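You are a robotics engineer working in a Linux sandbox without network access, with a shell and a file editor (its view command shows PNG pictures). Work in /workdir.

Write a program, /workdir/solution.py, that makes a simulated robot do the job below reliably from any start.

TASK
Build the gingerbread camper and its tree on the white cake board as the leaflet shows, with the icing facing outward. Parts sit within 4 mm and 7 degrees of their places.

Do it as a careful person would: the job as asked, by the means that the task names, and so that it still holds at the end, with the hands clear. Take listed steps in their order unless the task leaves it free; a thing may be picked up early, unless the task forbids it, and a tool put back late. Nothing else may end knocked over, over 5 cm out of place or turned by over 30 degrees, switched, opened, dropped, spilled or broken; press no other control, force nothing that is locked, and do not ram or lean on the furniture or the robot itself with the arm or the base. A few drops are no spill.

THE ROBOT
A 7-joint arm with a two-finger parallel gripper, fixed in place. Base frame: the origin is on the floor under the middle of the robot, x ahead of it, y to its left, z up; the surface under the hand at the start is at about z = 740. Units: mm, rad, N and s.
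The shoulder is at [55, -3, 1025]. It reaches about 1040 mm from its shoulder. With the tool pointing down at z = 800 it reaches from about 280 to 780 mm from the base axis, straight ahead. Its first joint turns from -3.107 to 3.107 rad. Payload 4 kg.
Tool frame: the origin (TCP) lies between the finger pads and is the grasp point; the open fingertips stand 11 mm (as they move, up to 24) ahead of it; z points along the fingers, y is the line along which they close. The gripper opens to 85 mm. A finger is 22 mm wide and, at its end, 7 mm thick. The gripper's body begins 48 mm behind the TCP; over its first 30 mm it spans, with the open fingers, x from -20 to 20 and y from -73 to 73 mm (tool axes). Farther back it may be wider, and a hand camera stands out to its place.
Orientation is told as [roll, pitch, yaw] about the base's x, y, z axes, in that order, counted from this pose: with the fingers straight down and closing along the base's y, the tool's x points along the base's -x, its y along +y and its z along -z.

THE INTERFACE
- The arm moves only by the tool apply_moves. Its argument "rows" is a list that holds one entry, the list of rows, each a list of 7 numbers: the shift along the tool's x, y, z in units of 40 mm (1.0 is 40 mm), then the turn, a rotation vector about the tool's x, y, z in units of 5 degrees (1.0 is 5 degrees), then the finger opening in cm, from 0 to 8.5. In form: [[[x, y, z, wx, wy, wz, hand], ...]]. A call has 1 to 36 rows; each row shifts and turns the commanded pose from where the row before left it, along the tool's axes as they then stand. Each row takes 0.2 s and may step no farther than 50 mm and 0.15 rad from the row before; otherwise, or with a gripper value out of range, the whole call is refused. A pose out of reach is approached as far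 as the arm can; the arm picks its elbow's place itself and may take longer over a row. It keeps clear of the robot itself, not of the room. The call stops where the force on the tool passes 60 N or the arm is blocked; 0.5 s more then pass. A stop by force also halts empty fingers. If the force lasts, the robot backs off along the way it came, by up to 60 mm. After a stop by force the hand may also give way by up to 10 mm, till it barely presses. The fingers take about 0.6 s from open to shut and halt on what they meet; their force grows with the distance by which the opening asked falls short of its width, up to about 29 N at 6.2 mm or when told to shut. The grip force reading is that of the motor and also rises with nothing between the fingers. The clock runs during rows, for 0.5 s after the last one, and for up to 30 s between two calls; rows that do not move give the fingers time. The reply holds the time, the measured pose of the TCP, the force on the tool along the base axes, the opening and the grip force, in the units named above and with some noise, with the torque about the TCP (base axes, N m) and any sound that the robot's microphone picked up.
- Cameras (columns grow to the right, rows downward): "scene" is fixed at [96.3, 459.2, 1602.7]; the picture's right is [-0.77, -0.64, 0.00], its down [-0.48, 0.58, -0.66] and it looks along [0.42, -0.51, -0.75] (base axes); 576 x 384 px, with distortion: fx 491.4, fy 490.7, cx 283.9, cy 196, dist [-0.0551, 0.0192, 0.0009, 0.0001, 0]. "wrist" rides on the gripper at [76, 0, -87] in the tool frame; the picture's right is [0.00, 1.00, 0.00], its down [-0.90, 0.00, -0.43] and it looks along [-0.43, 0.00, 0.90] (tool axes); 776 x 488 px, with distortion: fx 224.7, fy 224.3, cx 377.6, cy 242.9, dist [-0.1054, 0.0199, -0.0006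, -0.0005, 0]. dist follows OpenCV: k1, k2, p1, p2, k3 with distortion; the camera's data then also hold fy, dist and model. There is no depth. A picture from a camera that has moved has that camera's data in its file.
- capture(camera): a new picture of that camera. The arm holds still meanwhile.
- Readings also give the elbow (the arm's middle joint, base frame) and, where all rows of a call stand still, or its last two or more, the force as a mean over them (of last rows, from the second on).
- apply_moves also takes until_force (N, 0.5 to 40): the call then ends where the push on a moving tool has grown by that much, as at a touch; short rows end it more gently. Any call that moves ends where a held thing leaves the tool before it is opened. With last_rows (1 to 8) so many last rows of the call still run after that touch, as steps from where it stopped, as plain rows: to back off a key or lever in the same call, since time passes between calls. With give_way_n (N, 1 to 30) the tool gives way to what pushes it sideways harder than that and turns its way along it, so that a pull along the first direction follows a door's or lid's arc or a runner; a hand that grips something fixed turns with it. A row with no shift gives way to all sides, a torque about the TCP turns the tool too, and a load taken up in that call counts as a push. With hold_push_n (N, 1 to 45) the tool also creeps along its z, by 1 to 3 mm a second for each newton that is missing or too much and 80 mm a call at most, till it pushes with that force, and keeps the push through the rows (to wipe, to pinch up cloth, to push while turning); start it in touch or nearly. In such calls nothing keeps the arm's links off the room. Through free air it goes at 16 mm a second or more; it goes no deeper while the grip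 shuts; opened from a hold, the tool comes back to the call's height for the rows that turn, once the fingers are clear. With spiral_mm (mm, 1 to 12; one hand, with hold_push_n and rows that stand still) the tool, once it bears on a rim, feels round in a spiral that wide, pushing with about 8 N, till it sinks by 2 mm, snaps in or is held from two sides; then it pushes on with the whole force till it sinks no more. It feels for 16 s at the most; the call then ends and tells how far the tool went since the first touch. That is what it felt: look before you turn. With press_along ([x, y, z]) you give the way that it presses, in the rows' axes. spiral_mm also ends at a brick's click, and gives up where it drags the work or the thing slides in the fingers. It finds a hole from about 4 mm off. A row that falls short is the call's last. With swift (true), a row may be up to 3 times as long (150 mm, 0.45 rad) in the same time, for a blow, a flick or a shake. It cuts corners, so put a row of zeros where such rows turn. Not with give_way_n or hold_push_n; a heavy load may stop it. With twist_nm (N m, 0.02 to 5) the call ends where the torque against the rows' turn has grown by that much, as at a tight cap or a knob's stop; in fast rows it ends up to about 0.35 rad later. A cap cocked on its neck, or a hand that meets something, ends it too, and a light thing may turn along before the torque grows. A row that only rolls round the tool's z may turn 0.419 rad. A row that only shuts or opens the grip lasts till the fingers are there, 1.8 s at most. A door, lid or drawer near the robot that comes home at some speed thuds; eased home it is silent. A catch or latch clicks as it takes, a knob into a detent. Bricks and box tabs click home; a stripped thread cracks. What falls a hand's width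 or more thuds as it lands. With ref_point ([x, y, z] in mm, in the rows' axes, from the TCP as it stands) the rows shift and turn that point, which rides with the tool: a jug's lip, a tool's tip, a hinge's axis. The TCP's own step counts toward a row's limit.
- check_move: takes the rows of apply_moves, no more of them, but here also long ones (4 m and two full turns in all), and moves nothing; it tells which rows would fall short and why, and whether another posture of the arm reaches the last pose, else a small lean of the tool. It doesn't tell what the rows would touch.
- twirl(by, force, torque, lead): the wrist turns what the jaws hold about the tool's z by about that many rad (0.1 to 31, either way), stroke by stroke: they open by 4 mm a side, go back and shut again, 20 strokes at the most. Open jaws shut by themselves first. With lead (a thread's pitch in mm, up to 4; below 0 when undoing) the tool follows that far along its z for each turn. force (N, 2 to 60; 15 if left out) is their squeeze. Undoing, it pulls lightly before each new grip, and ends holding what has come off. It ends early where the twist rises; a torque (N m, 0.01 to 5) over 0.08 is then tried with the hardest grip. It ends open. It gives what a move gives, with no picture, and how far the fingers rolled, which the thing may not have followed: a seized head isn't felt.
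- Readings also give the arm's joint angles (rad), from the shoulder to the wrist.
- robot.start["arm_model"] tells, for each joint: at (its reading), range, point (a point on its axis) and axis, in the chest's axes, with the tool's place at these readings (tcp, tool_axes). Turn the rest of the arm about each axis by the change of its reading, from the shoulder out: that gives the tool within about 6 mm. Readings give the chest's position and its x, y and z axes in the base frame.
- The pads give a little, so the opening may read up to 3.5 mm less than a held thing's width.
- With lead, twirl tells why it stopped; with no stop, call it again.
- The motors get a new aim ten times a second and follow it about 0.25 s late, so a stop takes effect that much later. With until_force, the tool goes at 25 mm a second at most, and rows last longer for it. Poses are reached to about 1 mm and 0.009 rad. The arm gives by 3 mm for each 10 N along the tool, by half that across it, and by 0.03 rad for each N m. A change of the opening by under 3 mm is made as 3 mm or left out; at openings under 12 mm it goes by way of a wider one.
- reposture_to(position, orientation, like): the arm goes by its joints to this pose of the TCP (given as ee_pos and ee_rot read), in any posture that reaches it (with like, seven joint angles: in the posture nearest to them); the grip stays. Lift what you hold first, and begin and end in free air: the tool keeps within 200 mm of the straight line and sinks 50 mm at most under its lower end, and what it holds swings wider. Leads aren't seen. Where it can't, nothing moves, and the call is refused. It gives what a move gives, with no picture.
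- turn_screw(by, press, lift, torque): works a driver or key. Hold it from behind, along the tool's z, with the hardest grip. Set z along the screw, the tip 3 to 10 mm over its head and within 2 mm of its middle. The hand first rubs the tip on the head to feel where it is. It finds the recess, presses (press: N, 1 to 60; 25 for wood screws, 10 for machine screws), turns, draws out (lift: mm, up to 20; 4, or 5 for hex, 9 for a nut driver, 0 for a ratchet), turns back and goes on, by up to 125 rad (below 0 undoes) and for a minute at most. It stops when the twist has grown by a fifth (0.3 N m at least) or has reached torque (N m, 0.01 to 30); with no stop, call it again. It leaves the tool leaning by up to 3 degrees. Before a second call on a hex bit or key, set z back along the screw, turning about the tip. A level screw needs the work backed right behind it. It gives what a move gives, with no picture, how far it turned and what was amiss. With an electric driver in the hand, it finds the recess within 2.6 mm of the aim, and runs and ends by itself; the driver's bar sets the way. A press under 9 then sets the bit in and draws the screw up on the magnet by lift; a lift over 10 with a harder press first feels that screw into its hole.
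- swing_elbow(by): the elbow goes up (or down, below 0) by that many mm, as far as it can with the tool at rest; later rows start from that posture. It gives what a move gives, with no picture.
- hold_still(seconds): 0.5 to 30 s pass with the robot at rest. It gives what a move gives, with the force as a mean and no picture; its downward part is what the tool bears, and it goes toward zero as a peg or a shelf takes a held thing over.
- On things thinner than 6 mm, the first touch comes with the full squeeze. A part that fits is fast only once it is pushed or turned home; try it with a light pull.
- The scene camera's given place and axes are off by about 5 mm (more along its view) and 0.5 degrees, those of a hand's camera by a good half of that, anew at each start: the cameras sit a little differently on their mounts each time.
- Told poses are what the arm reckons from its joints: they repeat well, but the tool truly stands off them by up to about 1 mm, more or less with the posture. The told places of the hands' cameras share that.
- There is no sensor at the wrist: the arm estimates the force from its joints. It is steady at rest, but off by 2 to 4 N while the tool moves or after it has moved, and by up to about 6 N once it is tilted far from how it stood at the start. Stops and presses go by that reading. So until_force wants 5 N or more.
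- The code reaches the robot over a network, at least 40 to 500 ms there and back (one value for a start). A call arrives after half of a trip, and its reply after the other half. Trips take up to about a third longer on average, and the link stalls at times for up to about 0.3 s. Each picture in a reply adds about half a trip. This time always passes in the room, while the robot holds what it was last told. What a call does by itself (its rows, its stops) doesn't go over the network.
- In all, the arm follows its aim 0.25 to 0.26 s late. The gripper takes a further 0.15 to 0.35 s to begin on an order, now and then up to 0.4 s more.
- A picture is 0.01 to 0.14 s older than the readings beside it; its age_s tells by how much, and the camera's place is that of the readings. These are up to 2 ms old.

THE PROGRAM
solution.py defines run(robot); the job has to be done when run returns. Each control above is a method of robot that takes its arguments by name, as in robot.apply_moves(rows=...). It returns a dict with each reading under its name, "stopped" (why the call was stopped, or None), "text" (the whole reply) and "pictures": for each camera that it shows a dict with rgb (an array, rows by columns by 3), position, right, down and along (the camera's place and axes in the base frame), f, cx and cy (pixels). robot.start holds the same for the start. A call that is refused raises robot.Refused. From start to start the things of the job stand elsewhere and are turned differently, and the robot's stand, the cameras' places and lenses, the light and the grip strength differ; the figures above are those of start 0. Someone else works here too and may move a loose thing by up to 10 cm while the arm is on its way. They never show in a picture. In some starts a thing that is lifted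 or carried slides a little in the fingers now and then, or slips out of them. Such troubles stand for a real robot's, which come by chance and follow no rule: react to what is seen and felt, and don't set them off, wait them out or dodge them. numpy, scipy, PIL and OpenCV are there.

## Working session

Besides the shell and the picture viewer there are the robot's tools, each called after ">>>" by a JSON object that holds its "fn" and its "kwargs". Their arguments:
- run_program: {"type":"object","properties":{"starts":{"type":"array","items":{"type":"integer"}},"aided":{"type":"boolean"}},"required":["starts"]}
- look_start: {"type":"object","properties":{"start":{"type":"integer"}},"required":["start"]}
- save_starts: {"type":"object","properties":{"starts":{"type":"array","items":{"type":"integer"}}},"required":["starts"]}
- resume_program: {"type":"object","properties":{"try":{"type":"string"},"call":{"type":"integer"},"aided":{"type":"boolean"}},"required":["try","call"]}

Start 0 reads:
t: 0.0
ee_pos: [247.1, -348.2, 1054.5]
ee_rot: [0.0, 0.0, 0.0]
wrist_force: [0.0, 0.0, 0.0]
ft_torque: [0.0, 0.0, 0.0]
grip_width: 85.1
finger_force: 0.1
joint angles: [-1.023, 0.211, 0.075, 1.59, -0.016, 1.34, -2.042]
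elbow: [102.1, -79.1, 1436.1]
chest position: [0.1, -0.1, 1024.8]
chest axes: [[1.0, 0.0004, 0.0], [-0.0004, 1.0, 0.0], [0.0, 0.0, 1.0]]
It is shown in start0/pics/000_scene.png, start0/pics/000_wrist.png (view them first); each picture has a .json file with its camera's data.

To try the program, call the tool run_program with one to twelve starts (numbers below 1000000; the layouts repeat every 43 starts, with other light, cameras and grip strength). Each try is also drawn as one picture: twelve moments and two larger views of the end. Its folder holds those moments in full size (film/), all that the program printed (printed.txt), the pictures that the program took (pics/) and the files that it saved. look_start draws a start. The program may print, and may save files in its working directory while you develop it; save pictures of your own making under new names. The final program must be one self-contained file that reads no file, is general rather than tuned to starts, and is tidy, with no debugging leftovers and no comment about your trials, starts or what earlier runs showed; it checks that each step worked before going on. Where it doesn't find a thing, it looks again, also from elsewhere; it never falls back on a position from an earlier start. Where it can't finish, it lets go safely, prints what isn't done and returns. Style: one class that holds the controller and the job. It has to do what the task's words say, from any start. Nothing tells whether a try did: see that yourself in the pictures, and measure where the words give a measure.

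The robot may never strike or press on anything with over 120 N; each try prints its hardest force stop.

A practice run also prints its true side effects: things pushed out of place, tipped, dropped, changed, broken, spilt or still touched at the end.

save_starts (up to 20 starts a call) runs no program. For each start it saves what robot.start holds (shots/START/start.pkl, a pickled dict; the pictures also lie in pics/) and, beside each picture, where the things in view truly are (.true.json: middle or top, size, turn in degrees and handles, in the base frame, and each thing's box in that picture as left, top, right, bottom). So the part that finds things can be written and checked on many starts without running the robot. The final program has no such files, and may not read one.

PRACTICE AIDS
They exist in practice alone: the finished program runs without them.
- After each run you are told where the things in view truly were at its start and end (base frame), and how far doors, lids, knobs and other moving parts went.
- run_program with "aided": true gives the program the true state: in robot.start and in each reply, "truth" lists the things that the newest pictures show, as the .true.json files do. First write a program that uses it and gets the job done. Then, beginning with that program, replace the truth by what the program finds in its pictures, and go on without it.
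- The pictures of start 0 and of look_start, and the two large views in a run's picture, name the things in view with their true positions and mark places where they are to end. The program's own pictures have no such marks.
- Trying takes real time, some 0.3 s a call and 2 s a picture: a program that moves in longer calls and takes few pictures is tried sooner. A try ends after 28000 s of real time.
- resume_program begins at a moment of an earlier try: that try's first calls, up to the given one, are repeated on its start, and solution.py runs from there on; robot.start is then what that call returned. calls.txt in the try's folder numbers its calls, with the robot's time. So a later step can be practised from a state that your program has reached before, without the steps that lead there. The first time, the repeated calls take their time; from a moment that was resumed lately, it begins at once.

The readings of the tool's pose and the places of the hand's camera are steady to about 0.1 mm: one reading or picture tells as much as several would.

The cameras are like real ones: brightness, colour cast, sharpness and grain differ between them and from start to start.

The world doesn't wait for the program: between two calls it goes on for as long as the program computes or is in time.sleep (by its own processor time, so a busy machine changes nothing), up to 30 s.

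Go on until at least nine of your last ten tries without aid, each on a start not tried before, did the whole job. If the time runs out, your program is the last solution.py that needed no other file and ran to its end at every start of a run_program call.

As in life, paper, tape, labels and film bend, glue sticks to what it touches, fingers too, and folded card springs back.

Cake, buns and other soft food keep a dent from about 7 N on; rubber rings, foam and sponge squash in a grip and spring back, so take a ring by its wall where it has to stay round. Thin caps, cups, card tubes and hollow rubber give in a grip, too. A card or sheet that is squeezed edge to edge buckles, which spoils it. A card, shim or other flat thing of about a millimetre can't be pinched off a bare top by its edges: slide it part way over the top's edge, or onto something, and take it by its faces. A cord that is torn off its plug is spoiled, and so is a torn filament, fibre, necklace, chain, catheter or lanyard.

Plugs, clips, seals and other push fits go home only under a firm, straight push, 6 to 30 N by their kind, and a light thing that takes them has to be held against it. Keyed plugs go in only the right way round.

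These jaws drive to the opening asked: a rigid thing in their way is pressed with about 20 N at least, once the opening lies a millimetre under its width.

```bash
cd /workdir; ls -laR . | head -50; cat start0/pics/*.json; nproc; free -g; python3 -c "import numpy, scipy, cv2, PIL, sys; print(sys.version, numpy.__version__, scipy.__version__, cv2.__version__, PIL.__version__)"
```

```text
.:
total 16
drwxr-xr-x  4 agent agent 4096 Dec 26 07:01 .
drwxr-xr-x 22 root  root  4096 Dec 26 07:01 ..
drwxr-xr-x  2 agent agent 4096 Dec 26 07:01 pics
drwxr-xr-x  3 agent agent 4096 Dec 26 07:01 start0

./pics:
total 8
drwxr-xr-x 2 agent agent 4096 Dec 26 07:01 .
drwxr-xr-x 4 agent agent 4096 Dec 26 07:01 ..

./start0:
total 12
drwxr-xr-x 3 agent agent 4096 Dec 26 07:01 .
drwxr-xr-x 4 agent agent 4096 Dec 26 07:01 ..
drwxr-xr-x 2 agent agent 4096 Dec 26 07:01 pics

./start0/pics:
total 904
drwxr-xr-x 2 agent agent   4096 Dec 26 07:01 .
drwxr-xr-x 3 agent agent   4096 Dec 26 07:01 ..
-rw-r--r-- 1 agent agent    274 Jan  1  1970 000_scene.json
-rw-r--r-- 1 agent agent 376536 Jan  1  1970 000_scene.png
-rw-r--r-- 1 agent agent    274 Jan  1  1970 000_wrist.json
-rw-r--r-- 1 agent agent 531105 Jan  1  1970 000_wrist.png
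{"position": [96.3, 459.2, 1602.7], "right": [-0.7677, -0.6408, 0.0], "down": [-0.4804, 0.5755, -0.6618], "along": [0.4241, -0.5081, -0.7497], "f": 491.4, "cx": 283.9, "cy": 196.0, "fy": 490.7, "dist": [-0.0551, 0.0192, 0.0009, 0.0001, 0], "model": "radial", "age_s": 0.096}{"position": [170.6, -348.7, 1141.2], "right": [-0.0006, 1.0, 0.0002], "down": [0.9023, 0.0005, 0.4311], "along": [0.4311, 0.0004, -0.9023], "f": 224.7, "cx": 377.6, "cy": 242.9, "fy": 224.3, "dist": [-0.1054, 0.0199, -0.0006, -0.0005, 0], "model": "radial", "age_s": 0.083}2
               total        used        free      shared  buff/cache   available
Mem:               3           0           3           0           0           3
Swap:              0           0           0
3.13.15 (main, Aug  5 2026, 12:25:43) [GCC 15.3.0] 2.3.5 1.16.1 4.12.0 12.3.0
```

View /workdir/start0/pics/000_scene.png

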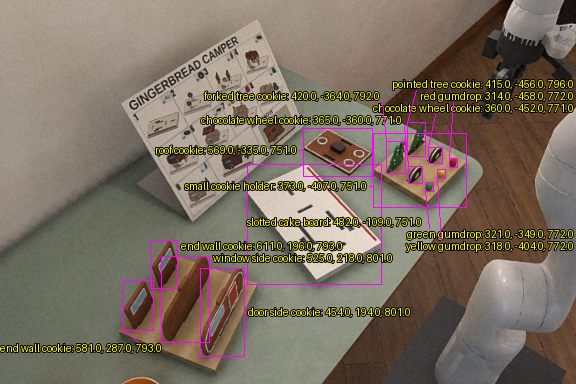

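View /workdir/start0/pics/000_wrist.png

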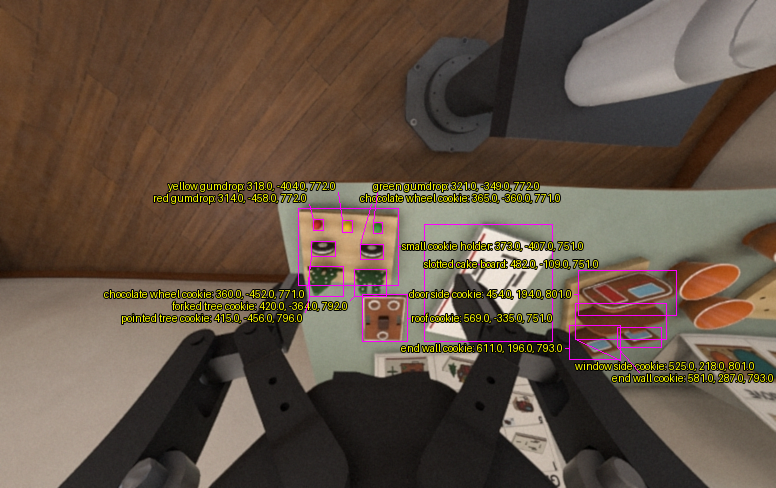

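>>> {"fn": "save_starts", "kwargs": {"starts": [0,1,2,3,4,5,6,7,8,9,10,11,12,13,14,15,16,17,18,19]}}

```text
shots/0: start.pkl, pics/000_scene.true.json, pics/000_wrist.true.json
shots/1: start.pkl, pics/000_scene.true.json, pics/000_wrist.true.json
shots/2: start.pkl, pics/000_scene.true.json, pics/000_wrist.true.json
shots/3: start.pkl, pics/000_scene.true.json, pics/000_wrist.true.json
shots/4: start.pkl, pics/000_scene.true.json, pics/000_wrist.true.json
shots/5: start.pkl, pics/000_scene.true.json, pics/000_wrist.true.json
shots/6: start.pkl, pics/000_scene.true.json, pics/000_wrist.true.json
shots/7: start.pkl, pics/000_scene.true.json, pics/000_wrist.true.json
shots/8: start.pkl, pics/000_scene.true.json, pics/000_wrist.true.json
shots/9: start.pkl, pics/000_scene.true.json, pics/000_wrist.true.json
shots/10: start.pkl, pics/000_scene.true.json, pics/000_wrist.true.json
shots/11: start.pkl, pics/000_scene.true.json, pics/000_wrist.true.json
shots/12: start.pkl, pics/000_scene.true.json, pics/000_wrist.true.json
shots/13: start.pkl, pics/000_scene.true.json, pics/000_wrist.true.json
shots/14: start.pkl, pics/000_scene.true.json, pics/000_wrist.true.json
shots/15: start.pkl, pics/000_scene.true.json, pics/000_wrist.true.json
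shots/16: start.pkl, pics/000_scene.true.json, pics/000_wrist.true.json
shots/17: start.pkl, pics/000_scene.true.json, pics/000_wrist.true.json
shots/18: start.pkl, pics/000_scene.true.json, pics/000_wrist.true.json
shots/19: start.pkl, pics/000_scene.true.json, pics/000_wrist.true.json
```

>>> {"fn": "look_start", "kwargs": {"start": 1}}

```text
t: 0.0
ee_pos: [500.2, -212.8, 993.9]
ee_rot: [-0.002, 0.0, -0.002]
wrist_force: [0.0, 0.0, 0.0]
ft_torque: [0.0, 0.0, 0.0]
grip_width: 85.1
finger_force: 0.1
joint angles: [-0.051, 0.513, 0.651, 1.435, -0.312, 1.299, -2.421]
elbow: [269.1, -17.0, 1390.1]
chest position: [0.0, 0.1, 1024.8]
chest axes: [[1.0, -0.0002, 0.0], [0.0002, 1.0, 0.0], [0.0, 0.0, 1.0]]
pictures: runs/002_start1/pics/000_scene.png, runs/002_start1/pics/000_wrist.png
```

```bash
cd /workdir; ls -R shots/0; cat shots/0/pics/000_scene.true.json; echo; python3 -c "
import pickle
d=pickle.load(open('shots/0/start.pkl','rb'))
for k,v in d.items():
    if k=='pictures':
        for c,p in v.items():
            print(c,{kk:(vv if kk!='rgb' else vv.shape) for kk,vv in p.items()})
    else: print(k,v)
"
```

```text
shots/0:
pics
start.pkl

shots/0/pics:
000_scene.json
000_scene.png
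000_scene.true.json
000_wrist.json
000_wrist.png
000_wrist.true.json
{"time_s": 0.0, "things": [{"name": "slotted cake board", "centre": [482.0, -109.0, 751.0], "size": [280.0, 170.0, 22.0], "yaw": -18.0, "tilt": 0, "foot_top_z": [740.0, 762.0], "box": [247, 164, 381, 284]}, {"name": "door side cookie", "centre": [454.0, 194.0, 801.0], "size": [164.0, 7.0, 103.0], "yaw": -72.0, "tilt": 0, "foot_top_z": [750.0, 853.0], "box": [200, 268, 244, 356]}, {"name": "window side cookie", "centre": [525.0, 218.0, 801.0], "size": [164.0, 7.0, 103.0], "yaw": 108.0, "tilt": 0, "foot_top_z": [750.0, 853.0], "box": [161, 256, 209, 342]}, {"name": "end wall cookie", "centre": [581.0, 287.0, 793.0], "size": [64.0, 7.0, 87.0], "yaw": -72.0, "tilt": 0, "foot_top_z": [750.0, 837.0], "box": [123, 280, 153, 330]}, {"name": "chocolate wheel cookie", "centre": [365.0, -360.0, 771.0], "size": [44.0, 44.0, 11.0], "yaw": -93.0, "tilt": 90, "foot_top_z": [749.0, 793.0], "box": [408, 166, 422, 183]}, {"name": "end wall cookie", "centre": [611.0, 196.0, 793.0], "size": [64.0, 7.0, 87.0], "yaw": -72.0, "tilt": 0, "foot_top_z": [750.0, 837.0], "box": [151, 240, 177, 288]}, {"name": "chocolate wheel cookie", "centre": [360.0, -452.0, 771.0], "size": [44.0, 44.0, 11.0], "yaw": -93.0, "tilt": 90, "foot_top_z": [749.0, 793.0], "box": [428, 147, 442, 163]}, {"name": "roof cookie", "centre": [569.0, -335.0, 751.0], "size": [146.0, 100.0, 23.0], "yaw": 179.0, "tilt": 0, "foot_top_z": [740.0, 763.0], "box": [303, 128, 372, 176]}, {"name": "red gumdrop", "centre": [314.0, -458.0, 772.0], "size": [18.0, 18.0, 20.0], "yaw": -93.0, "tilt": 0, "foot_top_z": [762.0, 781.0], "box": [449, 158, 457, 167]}, {"name": "green gumdrop", "centre": [321.0, -349.0, 772.0], "size": [18.0, 18.0, 20.0], "yaw": -93.0, "tilt": 0, "foot_top_z":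 [762.0, 781.0], "box": [425, 182, 433, 191]}, {"name": "yellow gumdrop", "centre": [318.0, -404.0, 772.0], "size": [18.0, 18.0, 20.0], "yaw": -93.0, "tilt": 0, "foot_top_z": [762.0, 781.0], "box": [437, 169, 445, 178]}, {"name": "forked tree cookie", "centre": [420.0, -364.0, 792.0], "size": [68.0, 7.0, 84.0], "yaw": -93.0, "tilt": 0, "foot_top_z": [750.0, 834.0], "box": [386, 141, 405, 173]}, {"name": "pointed tree cookie", "centre": [415.0, -456.0, 796.0], "size": [68.0, 7.0, 94.0], "yaw": -93.0, "tilt": 0, "foot_top_z": [749.0, 843.0], "box": [407, 122, 425, 156]}, {"name": "small cookie holder", "centre": [373.0, -407.0, 751.0], "size": [180.0, 150.0, 22.0], "yaw": -93.0, "tilt": 0, "foot_top_z": [740.0, 762.0], "box": [373, 133, 466, 207]}]}
stopped None
text t: 0.0
ee_pos: [247.1, -348.2, 1054.5]
ee_rot: [0.0, 0.0, 0.0]
wrist_force: [0.0, 0.0, 0.0]
ft_torque: [0.0, 0.0, 0.0]
grip_width: 85.1
finger_force: 0.1
joint angles: [-1.023, 0.211, 0.075, 1.59, -0.016, 1.34, -2.042]
elbow: [102.1, -79.1, 1436.1]
chest position: [0.1, -0.1, 1024.8]
chest axes: [[1.0, 0.0004, 0.0], [-0.0004, 1.0, 0.0], [0.0, 0.0, 1.0]]
t 0.0
ee_pos [247.1, -348.2, 1054.5]
ee_rot [0.0, 0.0, 0.0]
wrist_force [0.0, 0.0, 0.0]
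ft_torque [0.0, 0.0, 0.0]
grip_width 85.1
finger_force 0.1
joint angles [-1.023, 0.211, 0.075, 1.59, -0.016, 1.34, -2.042]
elbow [102.1, -79.1, 1436.1]
chest position [0.1, -0.1, 1024.8]
chest axes [[1.0, 0.0004, 0.0], [-0.0004, 1.0, 0.0], [0.0, 0.0, 1.0]]
scene {'position': array([  96.3,  459.2, 1602.7]), 'right': array([-0.7677, -0.6408,  0.    ]), 'down': array([-0.4804,  0.5755, -0.6618]), 'along': array([ 0.4241, -0.5081, -0.7497]), 'f': 491.4, 'cx': 283.9, 'cy': 196.0, 'fy': 490.7, 'dist': array([-0.0551,  0.0192,  0.0009,  0.0001,  0.    ]), 'model': 'radial', 'age_s': 0.096, 'rgb': (384, 576, 3)}
wrist {'position': array([ 170.6, -348.7, 1141.2]), 'right': array([-6.e-04,  1.e+00,  2.e-04]), 'down': array([9.023e-01, 5.000e-04, 4.311e-01]), 'along': array([ 4.311e-01,  4.000e-04, -9.023e-01]), 'f': 224.7, 'cx': 377.6, 'cy': 242.9, 'fy': 224.3, 'dist': array([-0.1054,  0.0199, -0.0006, -0.0005,  0.    ]), 'model': 'radial', 'age_s': 0.083, 'rgb': (488, 776, 3)}
arm_model {'at': [-1.02224, 0.21188, 0.07453, 1.59017, -0.01588, 1.34006, -2.04238], 'range': [[-3.05433, 3.05433], [-2.19911, 2.19911], [-3.05433, 3.05433], [0.03491, 2.53073], [-3.05433, 3.05433], [-2.04204, 2.04204], [-3.05433, 3.05433]], 'point': [[60.0, 0.0, -128.4], [55.4, -2.8, 0.0], [73.1, -43.9, 205.7], [101.8, -78.7, 411.2], [199.7, -256.5, 363.5], [246.8, -348.3, 339.3], [246.9, -348.2, 171.8]], 'axis': [[0.0, 0.0, 1.0], [0.8532, 0.5215, 0.0], [-0.1097, 0.1795, -0.9776], [0.8888, 0.458, -0.0157], [-0.4427, 0.867, 0.2287], [0.8906, 0.4548, -0.0003], [0.0002, 0.0002, 1.0]], 'slides': [False, False, False, False, False, False, False], 'tcp': [246.9, -348.3, 29.8], 'tool_axes': [[-1.0, -0.0005, 0.0002], [-0.0005, 1.0, -0.0002], [-0.0002, -0.0002, -1.0]]}
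```

View /workdir/runs/002_start1/pics/000_scene.png

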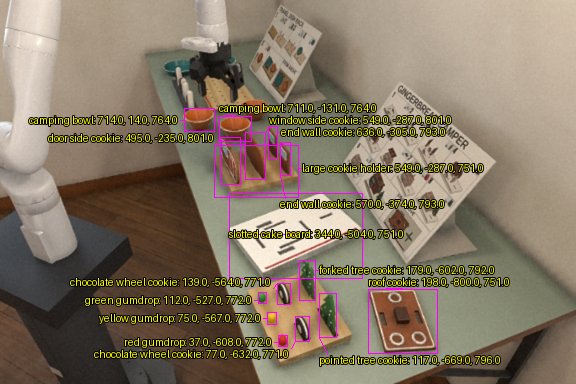

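View /workdir/runs/002_start1/pics/000_wrist.png

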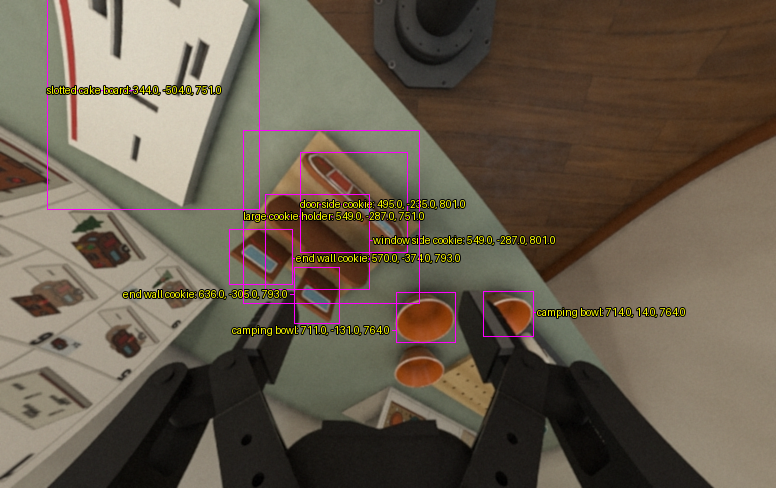

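```bash
cd /workdir; mkdir -p tmp; python3 -c "
from PIL import Image
for k in range(2):
    W=Image.new('RGB',(576*3,384*3))
    for i in range(9):
        W.paste(Image.open(f'shots/{k*9+i}/pics/000_scene.png'),((i%3)*576,(i//3)*384))
    W.save(f'tmp/scenes{k}.png')
"
python3 - <<'E'
import json,pickle
for s in range(20):
    T={}
    for c in ('scene','wrist'):
        for t in json.load(open(f'/workdir/shots/{s}/pics/000_{c}.true.json'))['things']:
            T[(t['name'],tuple(t['centre']))]=t
    d=pickle.load(open(f'/workdir/shots/{s}/start.pkl','rb'))
    print('---',s,d['ee_pos'],d['ee_rot'],d['pictures']['scene']['position'],d['pictures']['scene']['f'],d['pictures']['wrist']['f'],d['chest position'])
    for k in sorted(T):
        t=T[k]
        if s<3 or any(w in t['name'] for w in ('board','holder','roof')): print('   ',t['name'],t['centre'],t['size'],t['yaw'],t['tilt'])
E
```

```text
--- 0 [247.1, -348.2, 1054.5] [0.0, 0.0, 0.0] [  96.3  459.2 1602.7] 491.4 224.7 [0.1, -0.1, 1024.8]
    chocolate wheel cookie [360.0, -452.0, 771.0] [44.0, 44.0, 11.0] -93.0 90
    chocolate wheel cookie [365.0, -360.0, 771.0] [44.0, 44.0, 11.0] -93.0 90
    door side cookie [454.0, 194.0, 801.0] [164.0, 7.0, 103.0] -72.0 0
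    end wall cookie [581.0, 287.0, 793.0] [64.0, 7.0, 87.0] -72.0 0
    end wall cookie [611.0, 196.0, 793.0] [64.0, 7.0, 87.0] -72.0 0
    forked tree cookie [420.0, -364.0, 792.0] [68.0, 7.0, 84.0] -93.0 0
    green gumdrop [321.0, -349.0, 772.0] [18.0, 18.0, 20.0] -93.0 0
    pointed tree cookie [415.0, -456.0, 796.0] [68.0, 7.0, 94.0] -93.0 0
    red gumdrop [314.0, -458.0, 772.0] [18.0, 18.0, 20.0] -93.0 0
    roof cookie [569.0, -335.0, 751.0] [146.0, 100.0, 23.0] 179.0 0
    slotted cake board [482.0, -109.0, 751.0] [280.0, 170.0, 22.0] -18.0 0
    small cookie holder [373.0, -407.0, 751.0] [180.0, 150.0, 22.0] -93.0 0
    window side cookie [525.0, 218.0, 801.0] [164.0, 7.0, 103.0] 108.0 0
    yellow gumdrop [318.0, -404.0, 772.0] [18.0, 18.0, 20.0] -93.0 0
--- 1 [500.2, -212.8, 993.9] [-0.002, 0.0, -0.002] [-395.5 -800.4 1479.8] 433.4 224.7 [0.0, 0.1, 1024.8]
    camping bowl [711.0, -131.0, 764.0] [102.0, 102.0, 48.0] -135.0 0
    camping bowl [714.0, 14.0, 764.0] [102.0, 102.0, 48.0] -135.0 0
    chocolate wheel cookie [77.0, -632.0, 771.0] [44.0, 44.0, 11.0] -133.0 90
    chocolate wheel cookie [139.0, -564.0, 771.0] [44.0, 44.0, 11.0] -133.0 90
    door side cookie [495.0, -235.0, 801.0] [164.0, 7.0, 103.0] -134.0 0
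    end wall cookie [570.0, -374.0, 793.0] [64.0, 7.0, 87.0] -134.0 0
    end wall cookie [636.0, -305.0, 793.0] [64.0, 7.0, 87.0] -134.0 0
    forked tree cookie [179.0, -602.0, 792.0] [68.0, 7.0, 84.0] -133.0 0
    green gumdrop [112.0, -527.0, 772.0] [18.0, 18.0, 20.0] -133.0 0
    large cookie holder [549.0, -287.0, 751.0] [190.0, 200.0, 22.0] -134.0 0
    pointed tree cookie [117.0, -669.0, 796.0] [68.0, 7.0, 94.0] -133.0 0
    red gumdrop [37.0, -608.0, 772.0] [18.0, 18.0, 20.0] -133.0 0
    roof cookie [198.0, -800.0, 751.0] [146.0, 100.0, 23.0] -152.0 0
    slotted cake board [344.0, -504.0, 751.0] [280.0, 170.0, 22.0] -34.0 0
    window side cookie [549.0, -287.0, 801.0] [164.0, 7.0, 103.0] 46.0 0
    yellow gumdrop [75.0, -567.0, 772.0] [18.0, 18.0, 20.0] -133.0 0
--- 2 [262.8, -377.2, 1054.9] [0.0, 0.0, 0.0] [ -58.9 -804.5 1513.9] 357.1 224.7 [-0.1, 0.2, 1024.7]
    chocolate wheel cookie [221.0, -619.0, 771.0] [44.0, 44.0, 11.0] -127.0 90
    chocolate wheel cookie [277.0, -545.0, 771.0] [44.0, 44.0, 11.0] -127.0 90
    door side cookie [608.0, -79.0, 801.0] [164.0, 7.0, 103.0] -140.0 0
    end wall cookie [668.0, -225.0, 793.0] [64.0, 7.0, 87.0] -140.0 0
    end wall cookie [742.0, -163.0, 793.0] [64.0, 7.0, 87.0] -140.0 0
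    forked tree cookie [321.0, -578.0, 792.0] [68.0, 7.0, 84.0] -127.0 0
    green gumdrop [246.0, -511.0, 772.0] [18.0, 18.0, 20.0] -127.0 0
    pointed tree cookie [265.0, -652.0, 796.0] [68.0, 7.0, 94.0] -127.0 0
    red gumdrop [180.0, -599.0, 772.0] [18.0, 18.0, 20.0] -127.0 0
    roof cookie [375.0, -306.0, 751.0] [146.0, 100.0, 23.0] -174.0 0
    slotted cake board [521.0, -448.0, 751.0] [280.0, 170.0, 22.0] -143.0 0
    small cookie holder [257.0, -588.0, 751.0] [180.0, 150.0, 22.0] -127.0 0
    window side cookie [656.0, -137.0, 801.0] [164.0, 7.0, 103.0] 40.0 0
    yellow gumdrop [213.0, -555.0, 772.0] [18.0, 18.0, 20.0] -127.0 0
--- 3 [-55.0, -372.4, 1069.4] [0.002, -0.002, 0.0] [ 345.1  388.2 1465.5] 476.2 224.7 [-0.2, -0.0, 1024.7]
    roof cookie [227.0, -627.0, 751.0] [146.0, 100.0, 23.0] -166.0 0
    slotted cake board [350.0, -362.0, 751.0] [280.0, 170.0, 22.0] -25.0 0
    small cookie holder [46.0, -549.0, 751.0] [180.0, 150.0, 22.0] -129.0 0
--- 4 [529.7, -37.4, 1001.8] [0.0, 0.0, 0.001] [ 108.6 -783.3 1918.2] 491.4 224.7 [0.0, -0.1, 1024.9]
    large cookie holder [503.0, 229.0, 751.0] [190.0, 200.0, 22.0] -77.0 0
    roof cookie [563.0, -352.0, 751.0] [146.0, 100.0, 23.0] 2.0 0
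    slotted cake board [500.0, -84.0, 751.0] [280.0, 170.0, 22.0] -82.0 0
--- 5 [349.4, -313.6, 1060.9] [0.0, 0.0, 0.0] [-253.5 -786.4 1404.4] 436.5 224.7 [-0.0, -0.0, 1024.7]
    large cookie holder [628.0, -185.0, 751.0] [190.0, 200.0, 22.0] -146.0 0
    roof cookie [332.0, -661.0, 751.0] [146.0, 100.0, 23.0] -44.0 0
    slotted cake board [433.0, -377.0, 751.0] [280.0, 170.0, 22.0] -60.0 0
    small cookie holder [187.0, -475.0, 751.0] [180.0, 150.0, 22.0] -134.0 0
--- 6 [427.5, -168.6, 1073.8] [0.0, 0.0, -0.002] [-246.9 -444.4 1653.7] 397.5 224.7 [-0.1, 0.0, 1024.7]
    large cookie holder [603.0, -191.0, 751.0] [190.0, 200.0, 22.0] -143.0 0
    roof cookie [402.0, -765.0, 751.0] [146.0, 100.0, 23.0] -173.0 0
    slotted cake board [436.0, -430.0, 751.0] [280.0, 170.0, 22.0] -125.0 0
--- 7 [433.5, -151.1, 1061.2] [0.002, 0.0, -0.002] [-656.6 -865.8 1641.5] 491.4 224.7 [-0.0, 0.0, 1024.7]
    large cookie holder [615.0, -251.0, 751.0] [190.0, 200.0, 22.0] -127.0 0
    roof cookie [206.0, -742.0, 751.0] [146.0, 100.0, 23.0] 131.0 0
    slotted cake board [405.0, -488.0, 751.0] [280.0, 170.0, 22.0] 49.0 0
--- 8 [155.9, -416.6, 1068.5] [0.0, 0.0, 0.0] [-163.4  407.4 1401.9] 491.4 224.7 [0.1, 0.1, 1024.8]
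    roof cookie [628.0, -444.0, 751.0] [146.0, 100.0, 23.0] 106.0 0
    slotted cake board [504.0, -127.0, 751.0] [280.0, 170.0, 22.0] -163.0 0
    small cookie holder [442.0, -441.0, 751.0] [180.0, 150.0, 22.0] -76.0 0
--- 9 [398.7, -278.6, 1026.7] [0.0, 0.0, 0.0] [-782.5 -544.  1581.5] 491.4 224.7 [0.0, -0.0, 1024.8]
    large cookie holder [640.0, -246.0, 751.0] [190.0, 200.0, 22.0] -137.0 0
    roof cookie [245.0, -727.0, 751.0] [146.0, 100.0, 23.0] 106.0 0
    slotted cake board [312.0, -374.0, 751.0] [280.0, 170.0, 22.0] -123.0 0
--- 10 [-81.4, -367.0, 1043.8] [0.002, 0.0, -0.001] [-363.5 -611.  1637.3] 380.0 224.7 [-0.2, 0.1, 1024.9]
    roof cookie [147.0, -740.0, 751.0] [146.0, 100.0, 23.0] -140.0 0
    slotted cake board [239.0, -461.0, 751.0] [280.0, 170.0, 22.0] -51.0 0
    small cookie holder [20.0, -576.0, 751.0] [180.0, 150.0, 22.0] -124.0 0
--- 11 [182.3, -421.9, 1051.5] [0.0, 0.0, 0.0] [ 611.7  334.  1405. ] 491.4 224.7 [-0.0, -0.1, 1024.8]
    roof cookie [222.0, -725.0, 751.0] [146.0, 100.0, 23.0] 43.0 0
    slotted cake board [295.0, -442.0, 751.0] [280.0, 170.0, 22.0] 121.0 0
    small cookie holder [69.0, -585.0, 751.0] [180.0, 150.0, 22.0] -119.0 0
--- 12 [153.3, -393.9, 1021.4] [0.0, 0.0, 0.0] [-278.9 -929.6 1380.7] 393.4 224.7 [0.0, 0.1, 1024.9]
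    roof cookie [246.0, -731.0, 751.0] [146.0, 100.0, 23.0] -135.0 0
    slotted cake board [296.0, -442.0, 751.0] [280.0, 170.0, 22.0] 128.0 0
    small cookie holder [105.0, -584.0, 751.0] [180.0, 150.0, 22.0] -147.0 0
--- 13 [300.1, -319.0, 1021.7] [0.0, 0.0, -0.002] [-368.6 -806.3 1498.7] 416.9 224.7 [-0.0, 0.2, 1024.9]
    large cookie holder [546.0, -258.0, 751.0] [190.0, 200.0, 22.0] -161.0 0
    roof cookie [274.0, -832.0, 751.0] [146.0, 100.0, 23.0] -23.0 0
    slotted cake board [322.0, -493.0, 751.0] [280.0, 170.0, 22.0] 139.0 0
--- 14 [507.9, -189.9, 1033.7] [-0.002, 0.002, -0.002] [-431.3 -709.4 1497.4] 391.6 224.7 [-0.0, 0.1, 1024.8]
    large cookie holder [563.0, -243.0, 751.0] [190.0, 200.0, 22.0] -121.0 0
    roof cookie [167.0, -765.0, 751.0] [146.0, 100.0, 23.0] -55.0 0
    slotted cake board [311.0, -438.0, 751.0] [280.0, 170.0, 22.0] -89.0 0
--- 15 [177.3, -471.6, 994.1] [0.0, 0.0, -0.002] [-864.5 -668.7 1388.1] 491.4 224.7 [0.0, 0.0, 1024.6]
    roof cookie [235.0, -623.0, 751.0] [146.0, 100.0, 23.0] -83.0 0
    slotted cake board [379.0, -303.0, 751.0] [280.0, 170.0, 22.0] -147.0 0
    small cookie holder [105.0, -425.0, 751.0] [180.0, 150.0, 22.0] -143.0 0
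--- 16 [338.9, -263.6, 1033.5] [0.0, -0.002, 0.002] [ -81.3 -620.7 1608.1] 467.8 224.7 [-0.0, -0.2, 1024.9]
    roof cookie [580.0, -493.0, 751.0] [146.0, 100.0, 23.0] 178.0 0
    slotted cake board [517.0, -146.0, 751.0] [280.0, 170.0, 22.0] -103.0 0
    small cookie holder [395.0, -446.0, 751.0] [180.0, 150.0, 22.0] -94.0 0
--- 17 [132.9, -440.5, 1039.0] [-0.002, 0.0, -0.002] [ 631.7  247.1 1524.7] 465.3 224.7 [-0.1, -0.1, 1024.6]
    roof cookie [363.0, -644.0, 751.0] [146.0, 100.0, 23.0] 67.0 0
    slotted cake board [435.0, -393.0, 751.0] [280.0, 170.0, 22.0] -29.0 0
    small cookie holder [180.0, -551.0, 751.0] [180.0, 150.0, 22.0] -145.0 0
--- 18 [396.4, -298.4, 1062.5] [0.0, 0.0, -0.002] [ -252.3 -1011.   1411.8] 414.6 224.7 [0.0, -0.1, 1024.9]
    large cookie holder [551.0, -282.0, 751.0] [190.0, 200.0, 22.0] -134.0 0
    roof cookie [305.0, -836.0, 751.0] [146.0, 100.0, 23.0] -156.0 0
    slotted cake board [370.0, -495.0, 751.0] [280.0, 170.0, 22.0] 108.0 0
--- 19 [193.7, -373.5, 1012.9] [0.002, 0.002, 0.0] [-506.4 -571.5 1468.9] 440.1 224.7 [-0.1, -0.0, 1024.7]
    large cookie holder [549.0, -293.0, 751.0] [190.0, 200.0, 22.0] -140.0 0
    roof cookie [251.0, -836.0, 751.0] [146.0, 100.0, 23.0] -108.0 0
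    slotted cake board [287.0, -540.0, 751.0] [280.0, 170.0, 22.0] -61.0 0
    small cookie holder [65.0, -660.0, 751.0] [180.0, 150.0, 22.0] -126.0 0
```

View /workdir/tmp/scenes0.png

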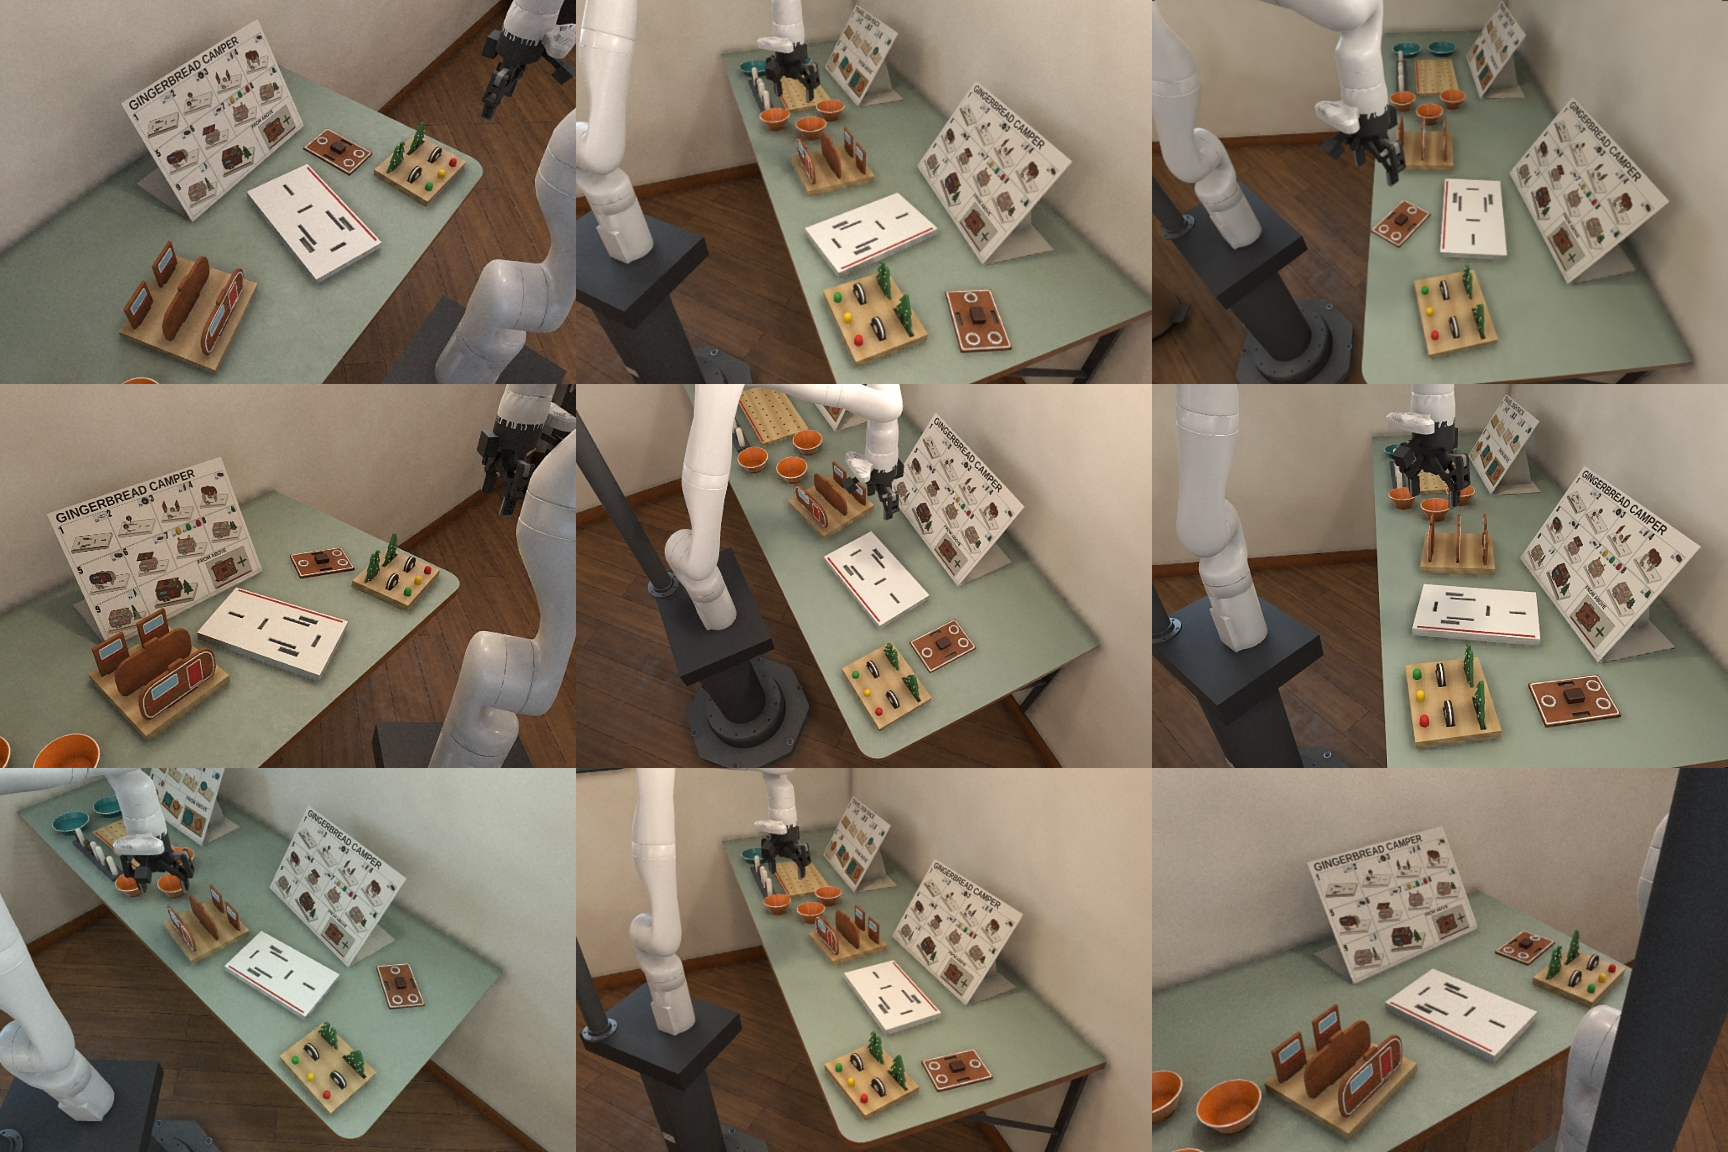

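```bash
cd /workdir; mkdir -p dev; cat > dev/geo.py <<'E'
import numpy as np, cv2, json, pickle
from PIL import Image
def load(path):
    d=json.load(open(path.replace('.png','.json')))
    for k in ('position','right','down','along','dist'): d[k]=np.array(d[k],float)
    d['rgb']=np.array(Image.open(path).convert('RGB'))
    return d
def K(c): return np.array([[c['f'],0,c['cx']],[0,c['fy'],c['cy']],[0,0,1.]])
def Rc(c): return np.array([c['right'],c['down'],c['along']])
def ray(c,uv):
    uv=np.array(uv,float).reshape(-1,1,2)
    n=cv2.undistortPointsIter(uv,K(c),c['dist'],None,None,(3,50,1e-9)).reshape(-1,2)
    return np.c_[n,np.ones(len(n))]@Rc(c)
def onz(c,uv,z):
    r=ray(c,uv); return c['position']+r*((z-c['position'][2])/r[:,2])[:,None]
def proj(c,P):
    q=(np.array(P,float).reshape(-1,3)-c['position'])@Rc(c).T
    x=q[:,0]/q[:,2]; y=q[:,1]/q[:,2]; k1,k2,p1,p2,k3=c['dist']; r2=x*x+y*y
    g=1+k1*r2+k2*r2*r2+k3*r2**3
    return np.c_[c['f']*(x*g+2*p1*x*y+p2*(r2+2*x*x))+c['cx'], c['fy']*(y*g+p1*(r2+2*y*y)+2*p2*x*y)+c['cy']]
E
python3 - <<'E'
import sys; sys.path.insert(0,'/workdir/dev')
from geo import *
from scipy.optimize import least_squares
c=load('/workdir/shots/0/pics/000_scene.png')
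b=onz(c,[(192,220),(303,132)],740); print(b, np.linalg.norm(b[0]-b[1]))
u=(b[1]-b[0]); u/=np.linalg.norm(u); n=np.array([-u[1],u[0],0])
def f(x):
    v=x[0]*(np.cos(x[1])*n+np.sin(x[1])*np.array([0,0,1]))
    return (proj(c,b+v)-[(122,100),(258,20)]).ravel()
r=least_squares(f,[300,1]); print(r.x,r.fun,n)
E
python3 - <<'E'
from PIL import Image
im=Image.open('/workdir/shots/3/pics/000_scene.png').crop((30,60,280,270)).resize((1250,1050),Image.LANCZOS); im.save('/workdir/tmp/a.png')
E
```

```text
[[ 696.83406482   62.28810456  740.        ]
 [ 690.67119475 -331.87708419  740.        ]] 394.2133648037208
[304.27633729   1.05494615] [ 0.8537189  -1.61246002 -0.45171412  1.45681939] [ 0.99987779 -0.01563334  0.        ]
```

View /workdir/tmp/a.png

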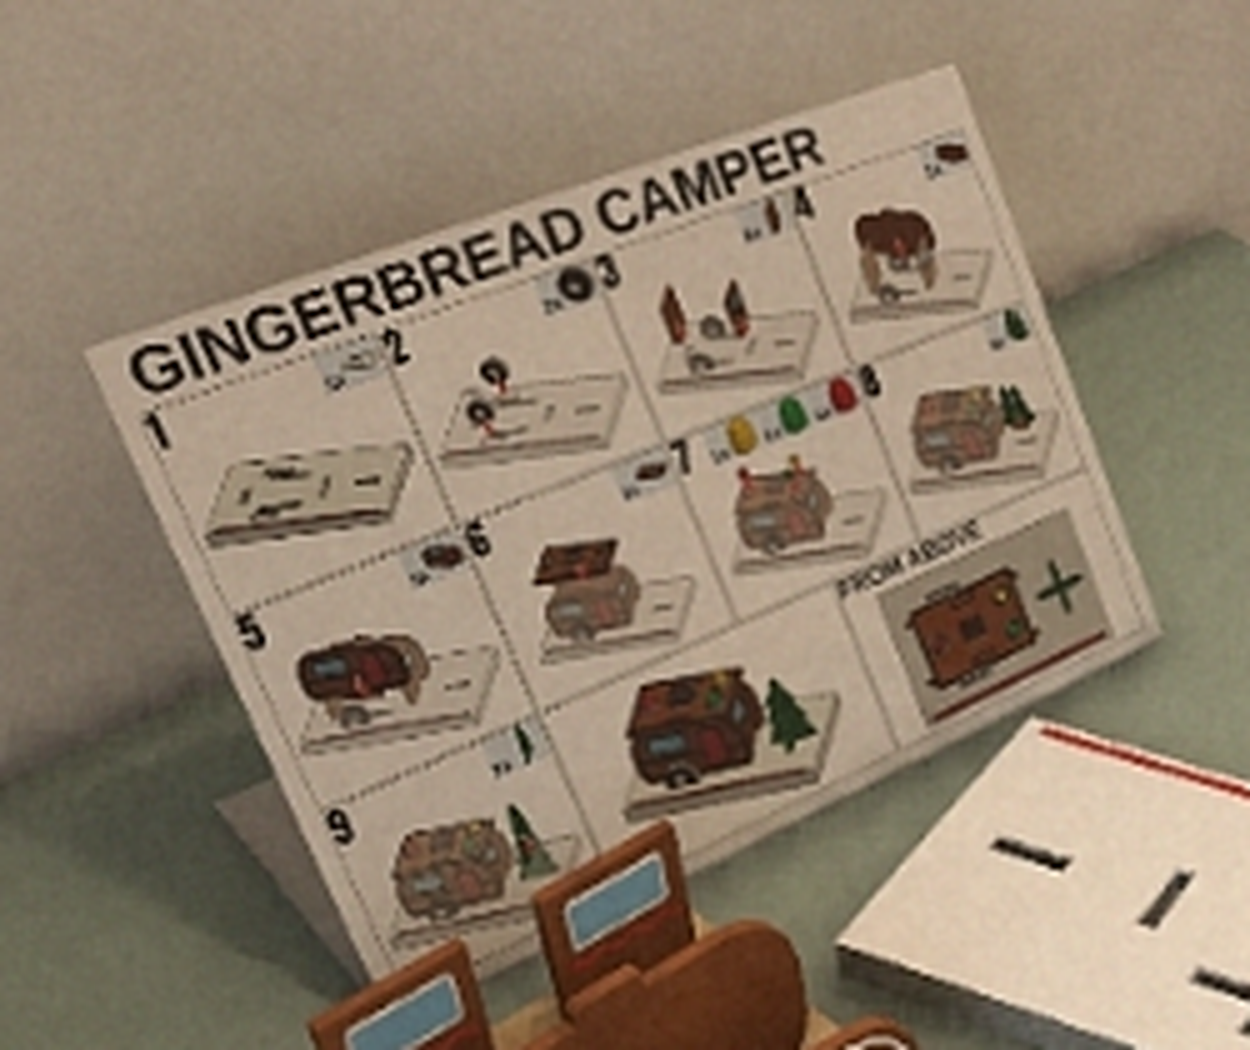

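```bash
cd /workdir; cat > dev/base.py <<'E'
import numpy as np, cv2, time
from scipy.spatial.transform import Rotation as Rot
R0=np.diag([-1.,1.,-1.])
def rot_of(e): return Rot.from_euler('xyz',e).as_matrix()@R0
def eul_of(R): return Rot.from_matrix(R@R0).as_euler('xyz')
def down(yaw,pitch=0,roll=0): return rot_of(np.radians([roll,pitch,yaw]))
class Arm:
    def __init__(s,robot):
        s.r=robot; s.last=robot.start; s.sync(); s.g=min(8.5,robot.start['grip_width']/10)
    def sync(s):
        s.p=np.array(s.last['ee_pos'],float); s.R=rot_of(s.last['ee_rot'])
    def rows(s,p,R,step=40,rstep=.13,g=None):
        g=s.g if g is None else g
        rv=Rot.from_matrix(s.R.T@R).as_rotvec(); d=np.array(p,float)-s.p
        n=max(1,int(np.ceil(np.linalg.norm(d)/step)),int(np.ceil(np.linalg.norm(rv)/rstep)))
        out=[]; Rk=s.R
        for i in range(n):
            out.append([*(Rk.T@d/n/40),*(np.degrees(rv)/n/5),g]); Rk=Rk@Rot.from_rotvec(rv/n).as_matrix()
        return [[float(v) for v in r] for r in out]
    def go(s,p,R=None,step=40,g=None,**kw):
        R=s.R if R is None else R
        rows=s.rows(p,R,step,g=g)
        if g is not None: s.g=g
        for i in range(0,len(rows),36):
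            s.last=s.r.apply_moves(rows=[rows[i:i+36]],**kw)
            if s.last['stopped']: print('STOP',s.last['stopped']); break
        s.sync()
        print('go',np.round(p,1),'err',np.round(s.p-p,2),np.round(np.degrees(Rot.from_matrix(s.R@R.T).as_rotvec()),2),'F',s.last['wrist_force'],'q',s.last['joint angles'])
        return s.last
E
cat dev/base.py > solution.py; cat >> solution.py <<'E'
def run(robot):
    a=Arm(robot)
    print(a.go([450,-135,1050],down(0))['text'])
    print(list(a.last.keys()), list(a.last.get('pictures',{}).keys()))
    r=robot.capture(camera='wrist'); print(r['text'])
    a.go([450,-135,1050],down(0,-60))
    B=np.array([694,-135,740.]); up=np.array([.493,0,.87]); n=np.array([-.87,0,.493]); y=np.array([0,1.,0])
    R=down(0,-60.4)
    def at(u,v,d):
        cam=B+up*v+y*u+n*d
        return cam-R@np.array([76,0,-87.])
    a.go(at(0,140,230),R); robot.capture(camera='wrist')
    for v in (200,110,40):
        for u in ((120,0,-120) if v!=110 else (-120,0,120)):
            a.go(at(u,v,135),R); robot.capture(camera='wrist')
    a.go(at(0,140,260),R)
    a.go([500,-109,1000],down(0))
    for p,yw in (([540,-109,880],-18),([540,-109,830],-18),([520,-109,900],-18),([500,200,950],18),([560,230,930],18),([440,170,930],18),([500,-109,1000],0),([420,-407,920],0),([400,-407,880],0),([620,-335,900],0),([620,-335,810],0)):
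        a.go(p,down(yw)); robot.capture(camera='wrist')
E
```

```text
(no output)
```

>>> {"fn": "run_program", "kwargs": {"starts": [0]}}

```text
start 0: the program ran to its end; ended at 56 s after 47 calls; force stops 0; side effects: none; picture: runs/003_start0/film.png
truly, at the start (base frame, mm): slotted cake board middle [482.0, -109.0, 751.0], turned -18.0 degrees; door side cookie middle [454.0, 194.0, 801.0], turned -72.0 degrees; window side cookie middle [525.0, 218.0, 801.0], turned 108.0 degrees; end wall cookie middle [581.0, 287.0, 793.0], turned -72.0 degrees; chocolate wheel cookie middle [365.0, -360.0, 771.0], turned -93.0 degrees; end wall cookie middle [611.0, 196.0, 793.0], turned -72.0 degrees; chocolate wheel cookie middle [360.0, -452.0, 771.0], turned -93.0 degrees; roof cookie middle [569.0, -335.0, 751.0], turned 179.0 degrees; red gumdrop middle [314.0, -458.0, 772.0], turned -93.0 degrees; green gumdrop middle [321.0, -349.0, 772.0], turned -93.0 degrees; yellow gumdrop middle [318.0, -404.0, 772.0], turned -93.0 degrees; forked tree cookie middle [420.0, -364.0, 792.0], turned -93.0 degrees; pointed tree cookie middle [415.0, -456.0, 796.0], turned -93.0 degrees; small cookie holder middle [373.0, -407.0, 751.0], turned -93.0 degrees
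truly, at the end (base frame, mm): slotted cake board middle [482.0, -109.0, 751.0], turned -18.0 degrees; door side cookie middle [454.0, 194.0, 801.0], turned -72.0 degrees; window side cookie middle [525.0, 218.0, 801.0], turned 108.0 degrees; end wall cookie middle [581.0, 287.0, 793.0], turned -72.0 degrees; chocolate wheel cookie middle [365.0, -360.0, 771.0], turned -93.0 degrees; end wall cookie middle [611.0, 196.0, 793.0], turned -72.0 degrees; roof cookie middle [569.0, -335.0, 751.0], turned 179.0 degrees; forked tree cookie middle [420.0, -364.0, 792.0], turned -93.0 degrees; leaflet middle [787.0, -144.0, 873.0], turned -89.0 degrees; small cookie holder middle [373.0, -407.0, 751.0], turned -93.0 degrees
 0.798, -0.29, 1.7, -2.201, 0.412, -0.433]
go [ 744.  -135.   925.4] err [ 0.63 -1.4   0.24] [ 0.11 -0.1  -0.09] F [-1.5, -3.6, -3.6] q [-0.386, 0.709, -0.099, 1.885, -2.656, 0.522, -0.218]
go [744.  -15.  925.4] err [-0.27  0.8  -0.06] [ 0.2  -0.11 -0.05] F [-0.9, -4.6, -3.6] q [0.106, 0.679, 0.204, 1.969, -2.937, 0.569, -0.262]
go [709.5 -15.  864.5] err [0.04 0.2  0.54] [-0.14  0.12  0.04] F [-0.9, -4.7, -4.1] q [0.159, 0.799, 0.279, 2.096, -2.962, 0.808, -0.278]
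go [ 709.5 -135.   864.5] err [ 0.34  0.1  -0.66] [-0.11  0.18 -0.03] F [0.0, -4.7, -4.3] q [-0.152, 0.819, 0.271, 2.018, -2.606, 0.84, -0.386]
go [ 709.5 -255.   864.5] err [-0.16 -0.5   0.14] [ 0.11 -0.28 -0.09] F [-0.6, -4.2, -4.0] q [-0.417, 0.871, 0.265, 1.834, -2.271, 0.848, -0.555]
go [ 650.  -135.  1013.1] err [-0.01 -0.3   0.01] [ 0.11 -0.28 -0.09] F [-0.8, -4.0, -3.5] q [-0.218, 0.384, 0.236, 2.115, -2.281, 0.571, -0.634]
go [ 500 -109 1000] err [0.1 0.5 1. ] [-0.11  0.11  0.11] F [-0.1, -0.6, -1.2] q [0.171, 0.417, 0.611, 1.543, -0.244, 1.262, -2.663]
go [ 540 -109  880] err [-0.5  0.1  0.3] [0.16 0.13 0.12] F [-0.2, -2.0, 0.7] q [0.157, 0.653, 0.62, 1.609, -0.428, 1.023, -2.861]
go [ 540 -109  830] err [-0.1 -0.8  0.1] [-0.2  -0.06  0.12] F [1.1, -1.4, -0.4] q [0.138, 0.726, 0.585, 1.665, -0.483, 0.897, -2.815]
go [ 520 -109  900] err [-0.3  0.8  0.4] [-0.29 -0.15 -0.39] F [0.2, 0.6, -0.8] q [0.192, 0.588, 0.66, 1.662, -0.405, 1.03, -2.868]
go [500 200 950] err [ 0.1 -2.   0.8] [ 0.24  0.2  -0.01] F [1.6, 0.1, 0.2] q [0.757, 0.522, 0.534, 1.538, -0.286, 1.161, -2.995]
go [560 230 930] err [-0.2  1.1  0.7] [ 0.24  0.2  -0.01] F [-0.8, -1.9, -0.8] q [0.738, 0.703, 0.583, 1.304, -0.391, 1.246, -2.971]
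go [440 170 930] err [ 0.1 -0.1 -0.2] [-0.11 -0.04  0.39] F [0.6, -1.0, -0.5] q [0.876, 0.421, 0.637, 1.803, -0.29, 1.012, -2.946]
go [ 500 -109 1000] err [-1.5  0.2  0.5] [ 0.    0.   -0.17] F [0.5, 0.2, 0.4] q [0.286, 0.447, 0.801, 1.555, -0.332, 1.279, -2.583]
go [ 420 -407  920] err [-0.1 -0.1 -0.9] [-0.   -0.11 -0.17] F [0.4, 0.7, -1.9] q [-0.456, 0.731, 0.731, 1.361, -0.494, 1.232, -1.923]
go [ 400 -407  880] err [ 0.4 -0.6  0.9] [-0.11 -0.23 -0.17] F [0.9, -1.5, 0.0] q [-0.475, 0.749, 0.714, 1.468, -0.52, 1.117, -1.859]
go [ 620 -335  900] err [ 0.2  0.7 -1.2] [-0.    0.52  0.17] F [0.0, 0.1, -0.8] q [-0.311, 1.011, 0.689, 0.81, -0.565, 1.471, -2.347]
go [ 620 -335  810] err [0.3 0.1 0.4] [ 0.23 -0.4   0.17] F [1.4, -1.6, 0.4] q [-0.298, 1.086, 0.653, 0.951, -0.606, 1.264, -2.293]
```

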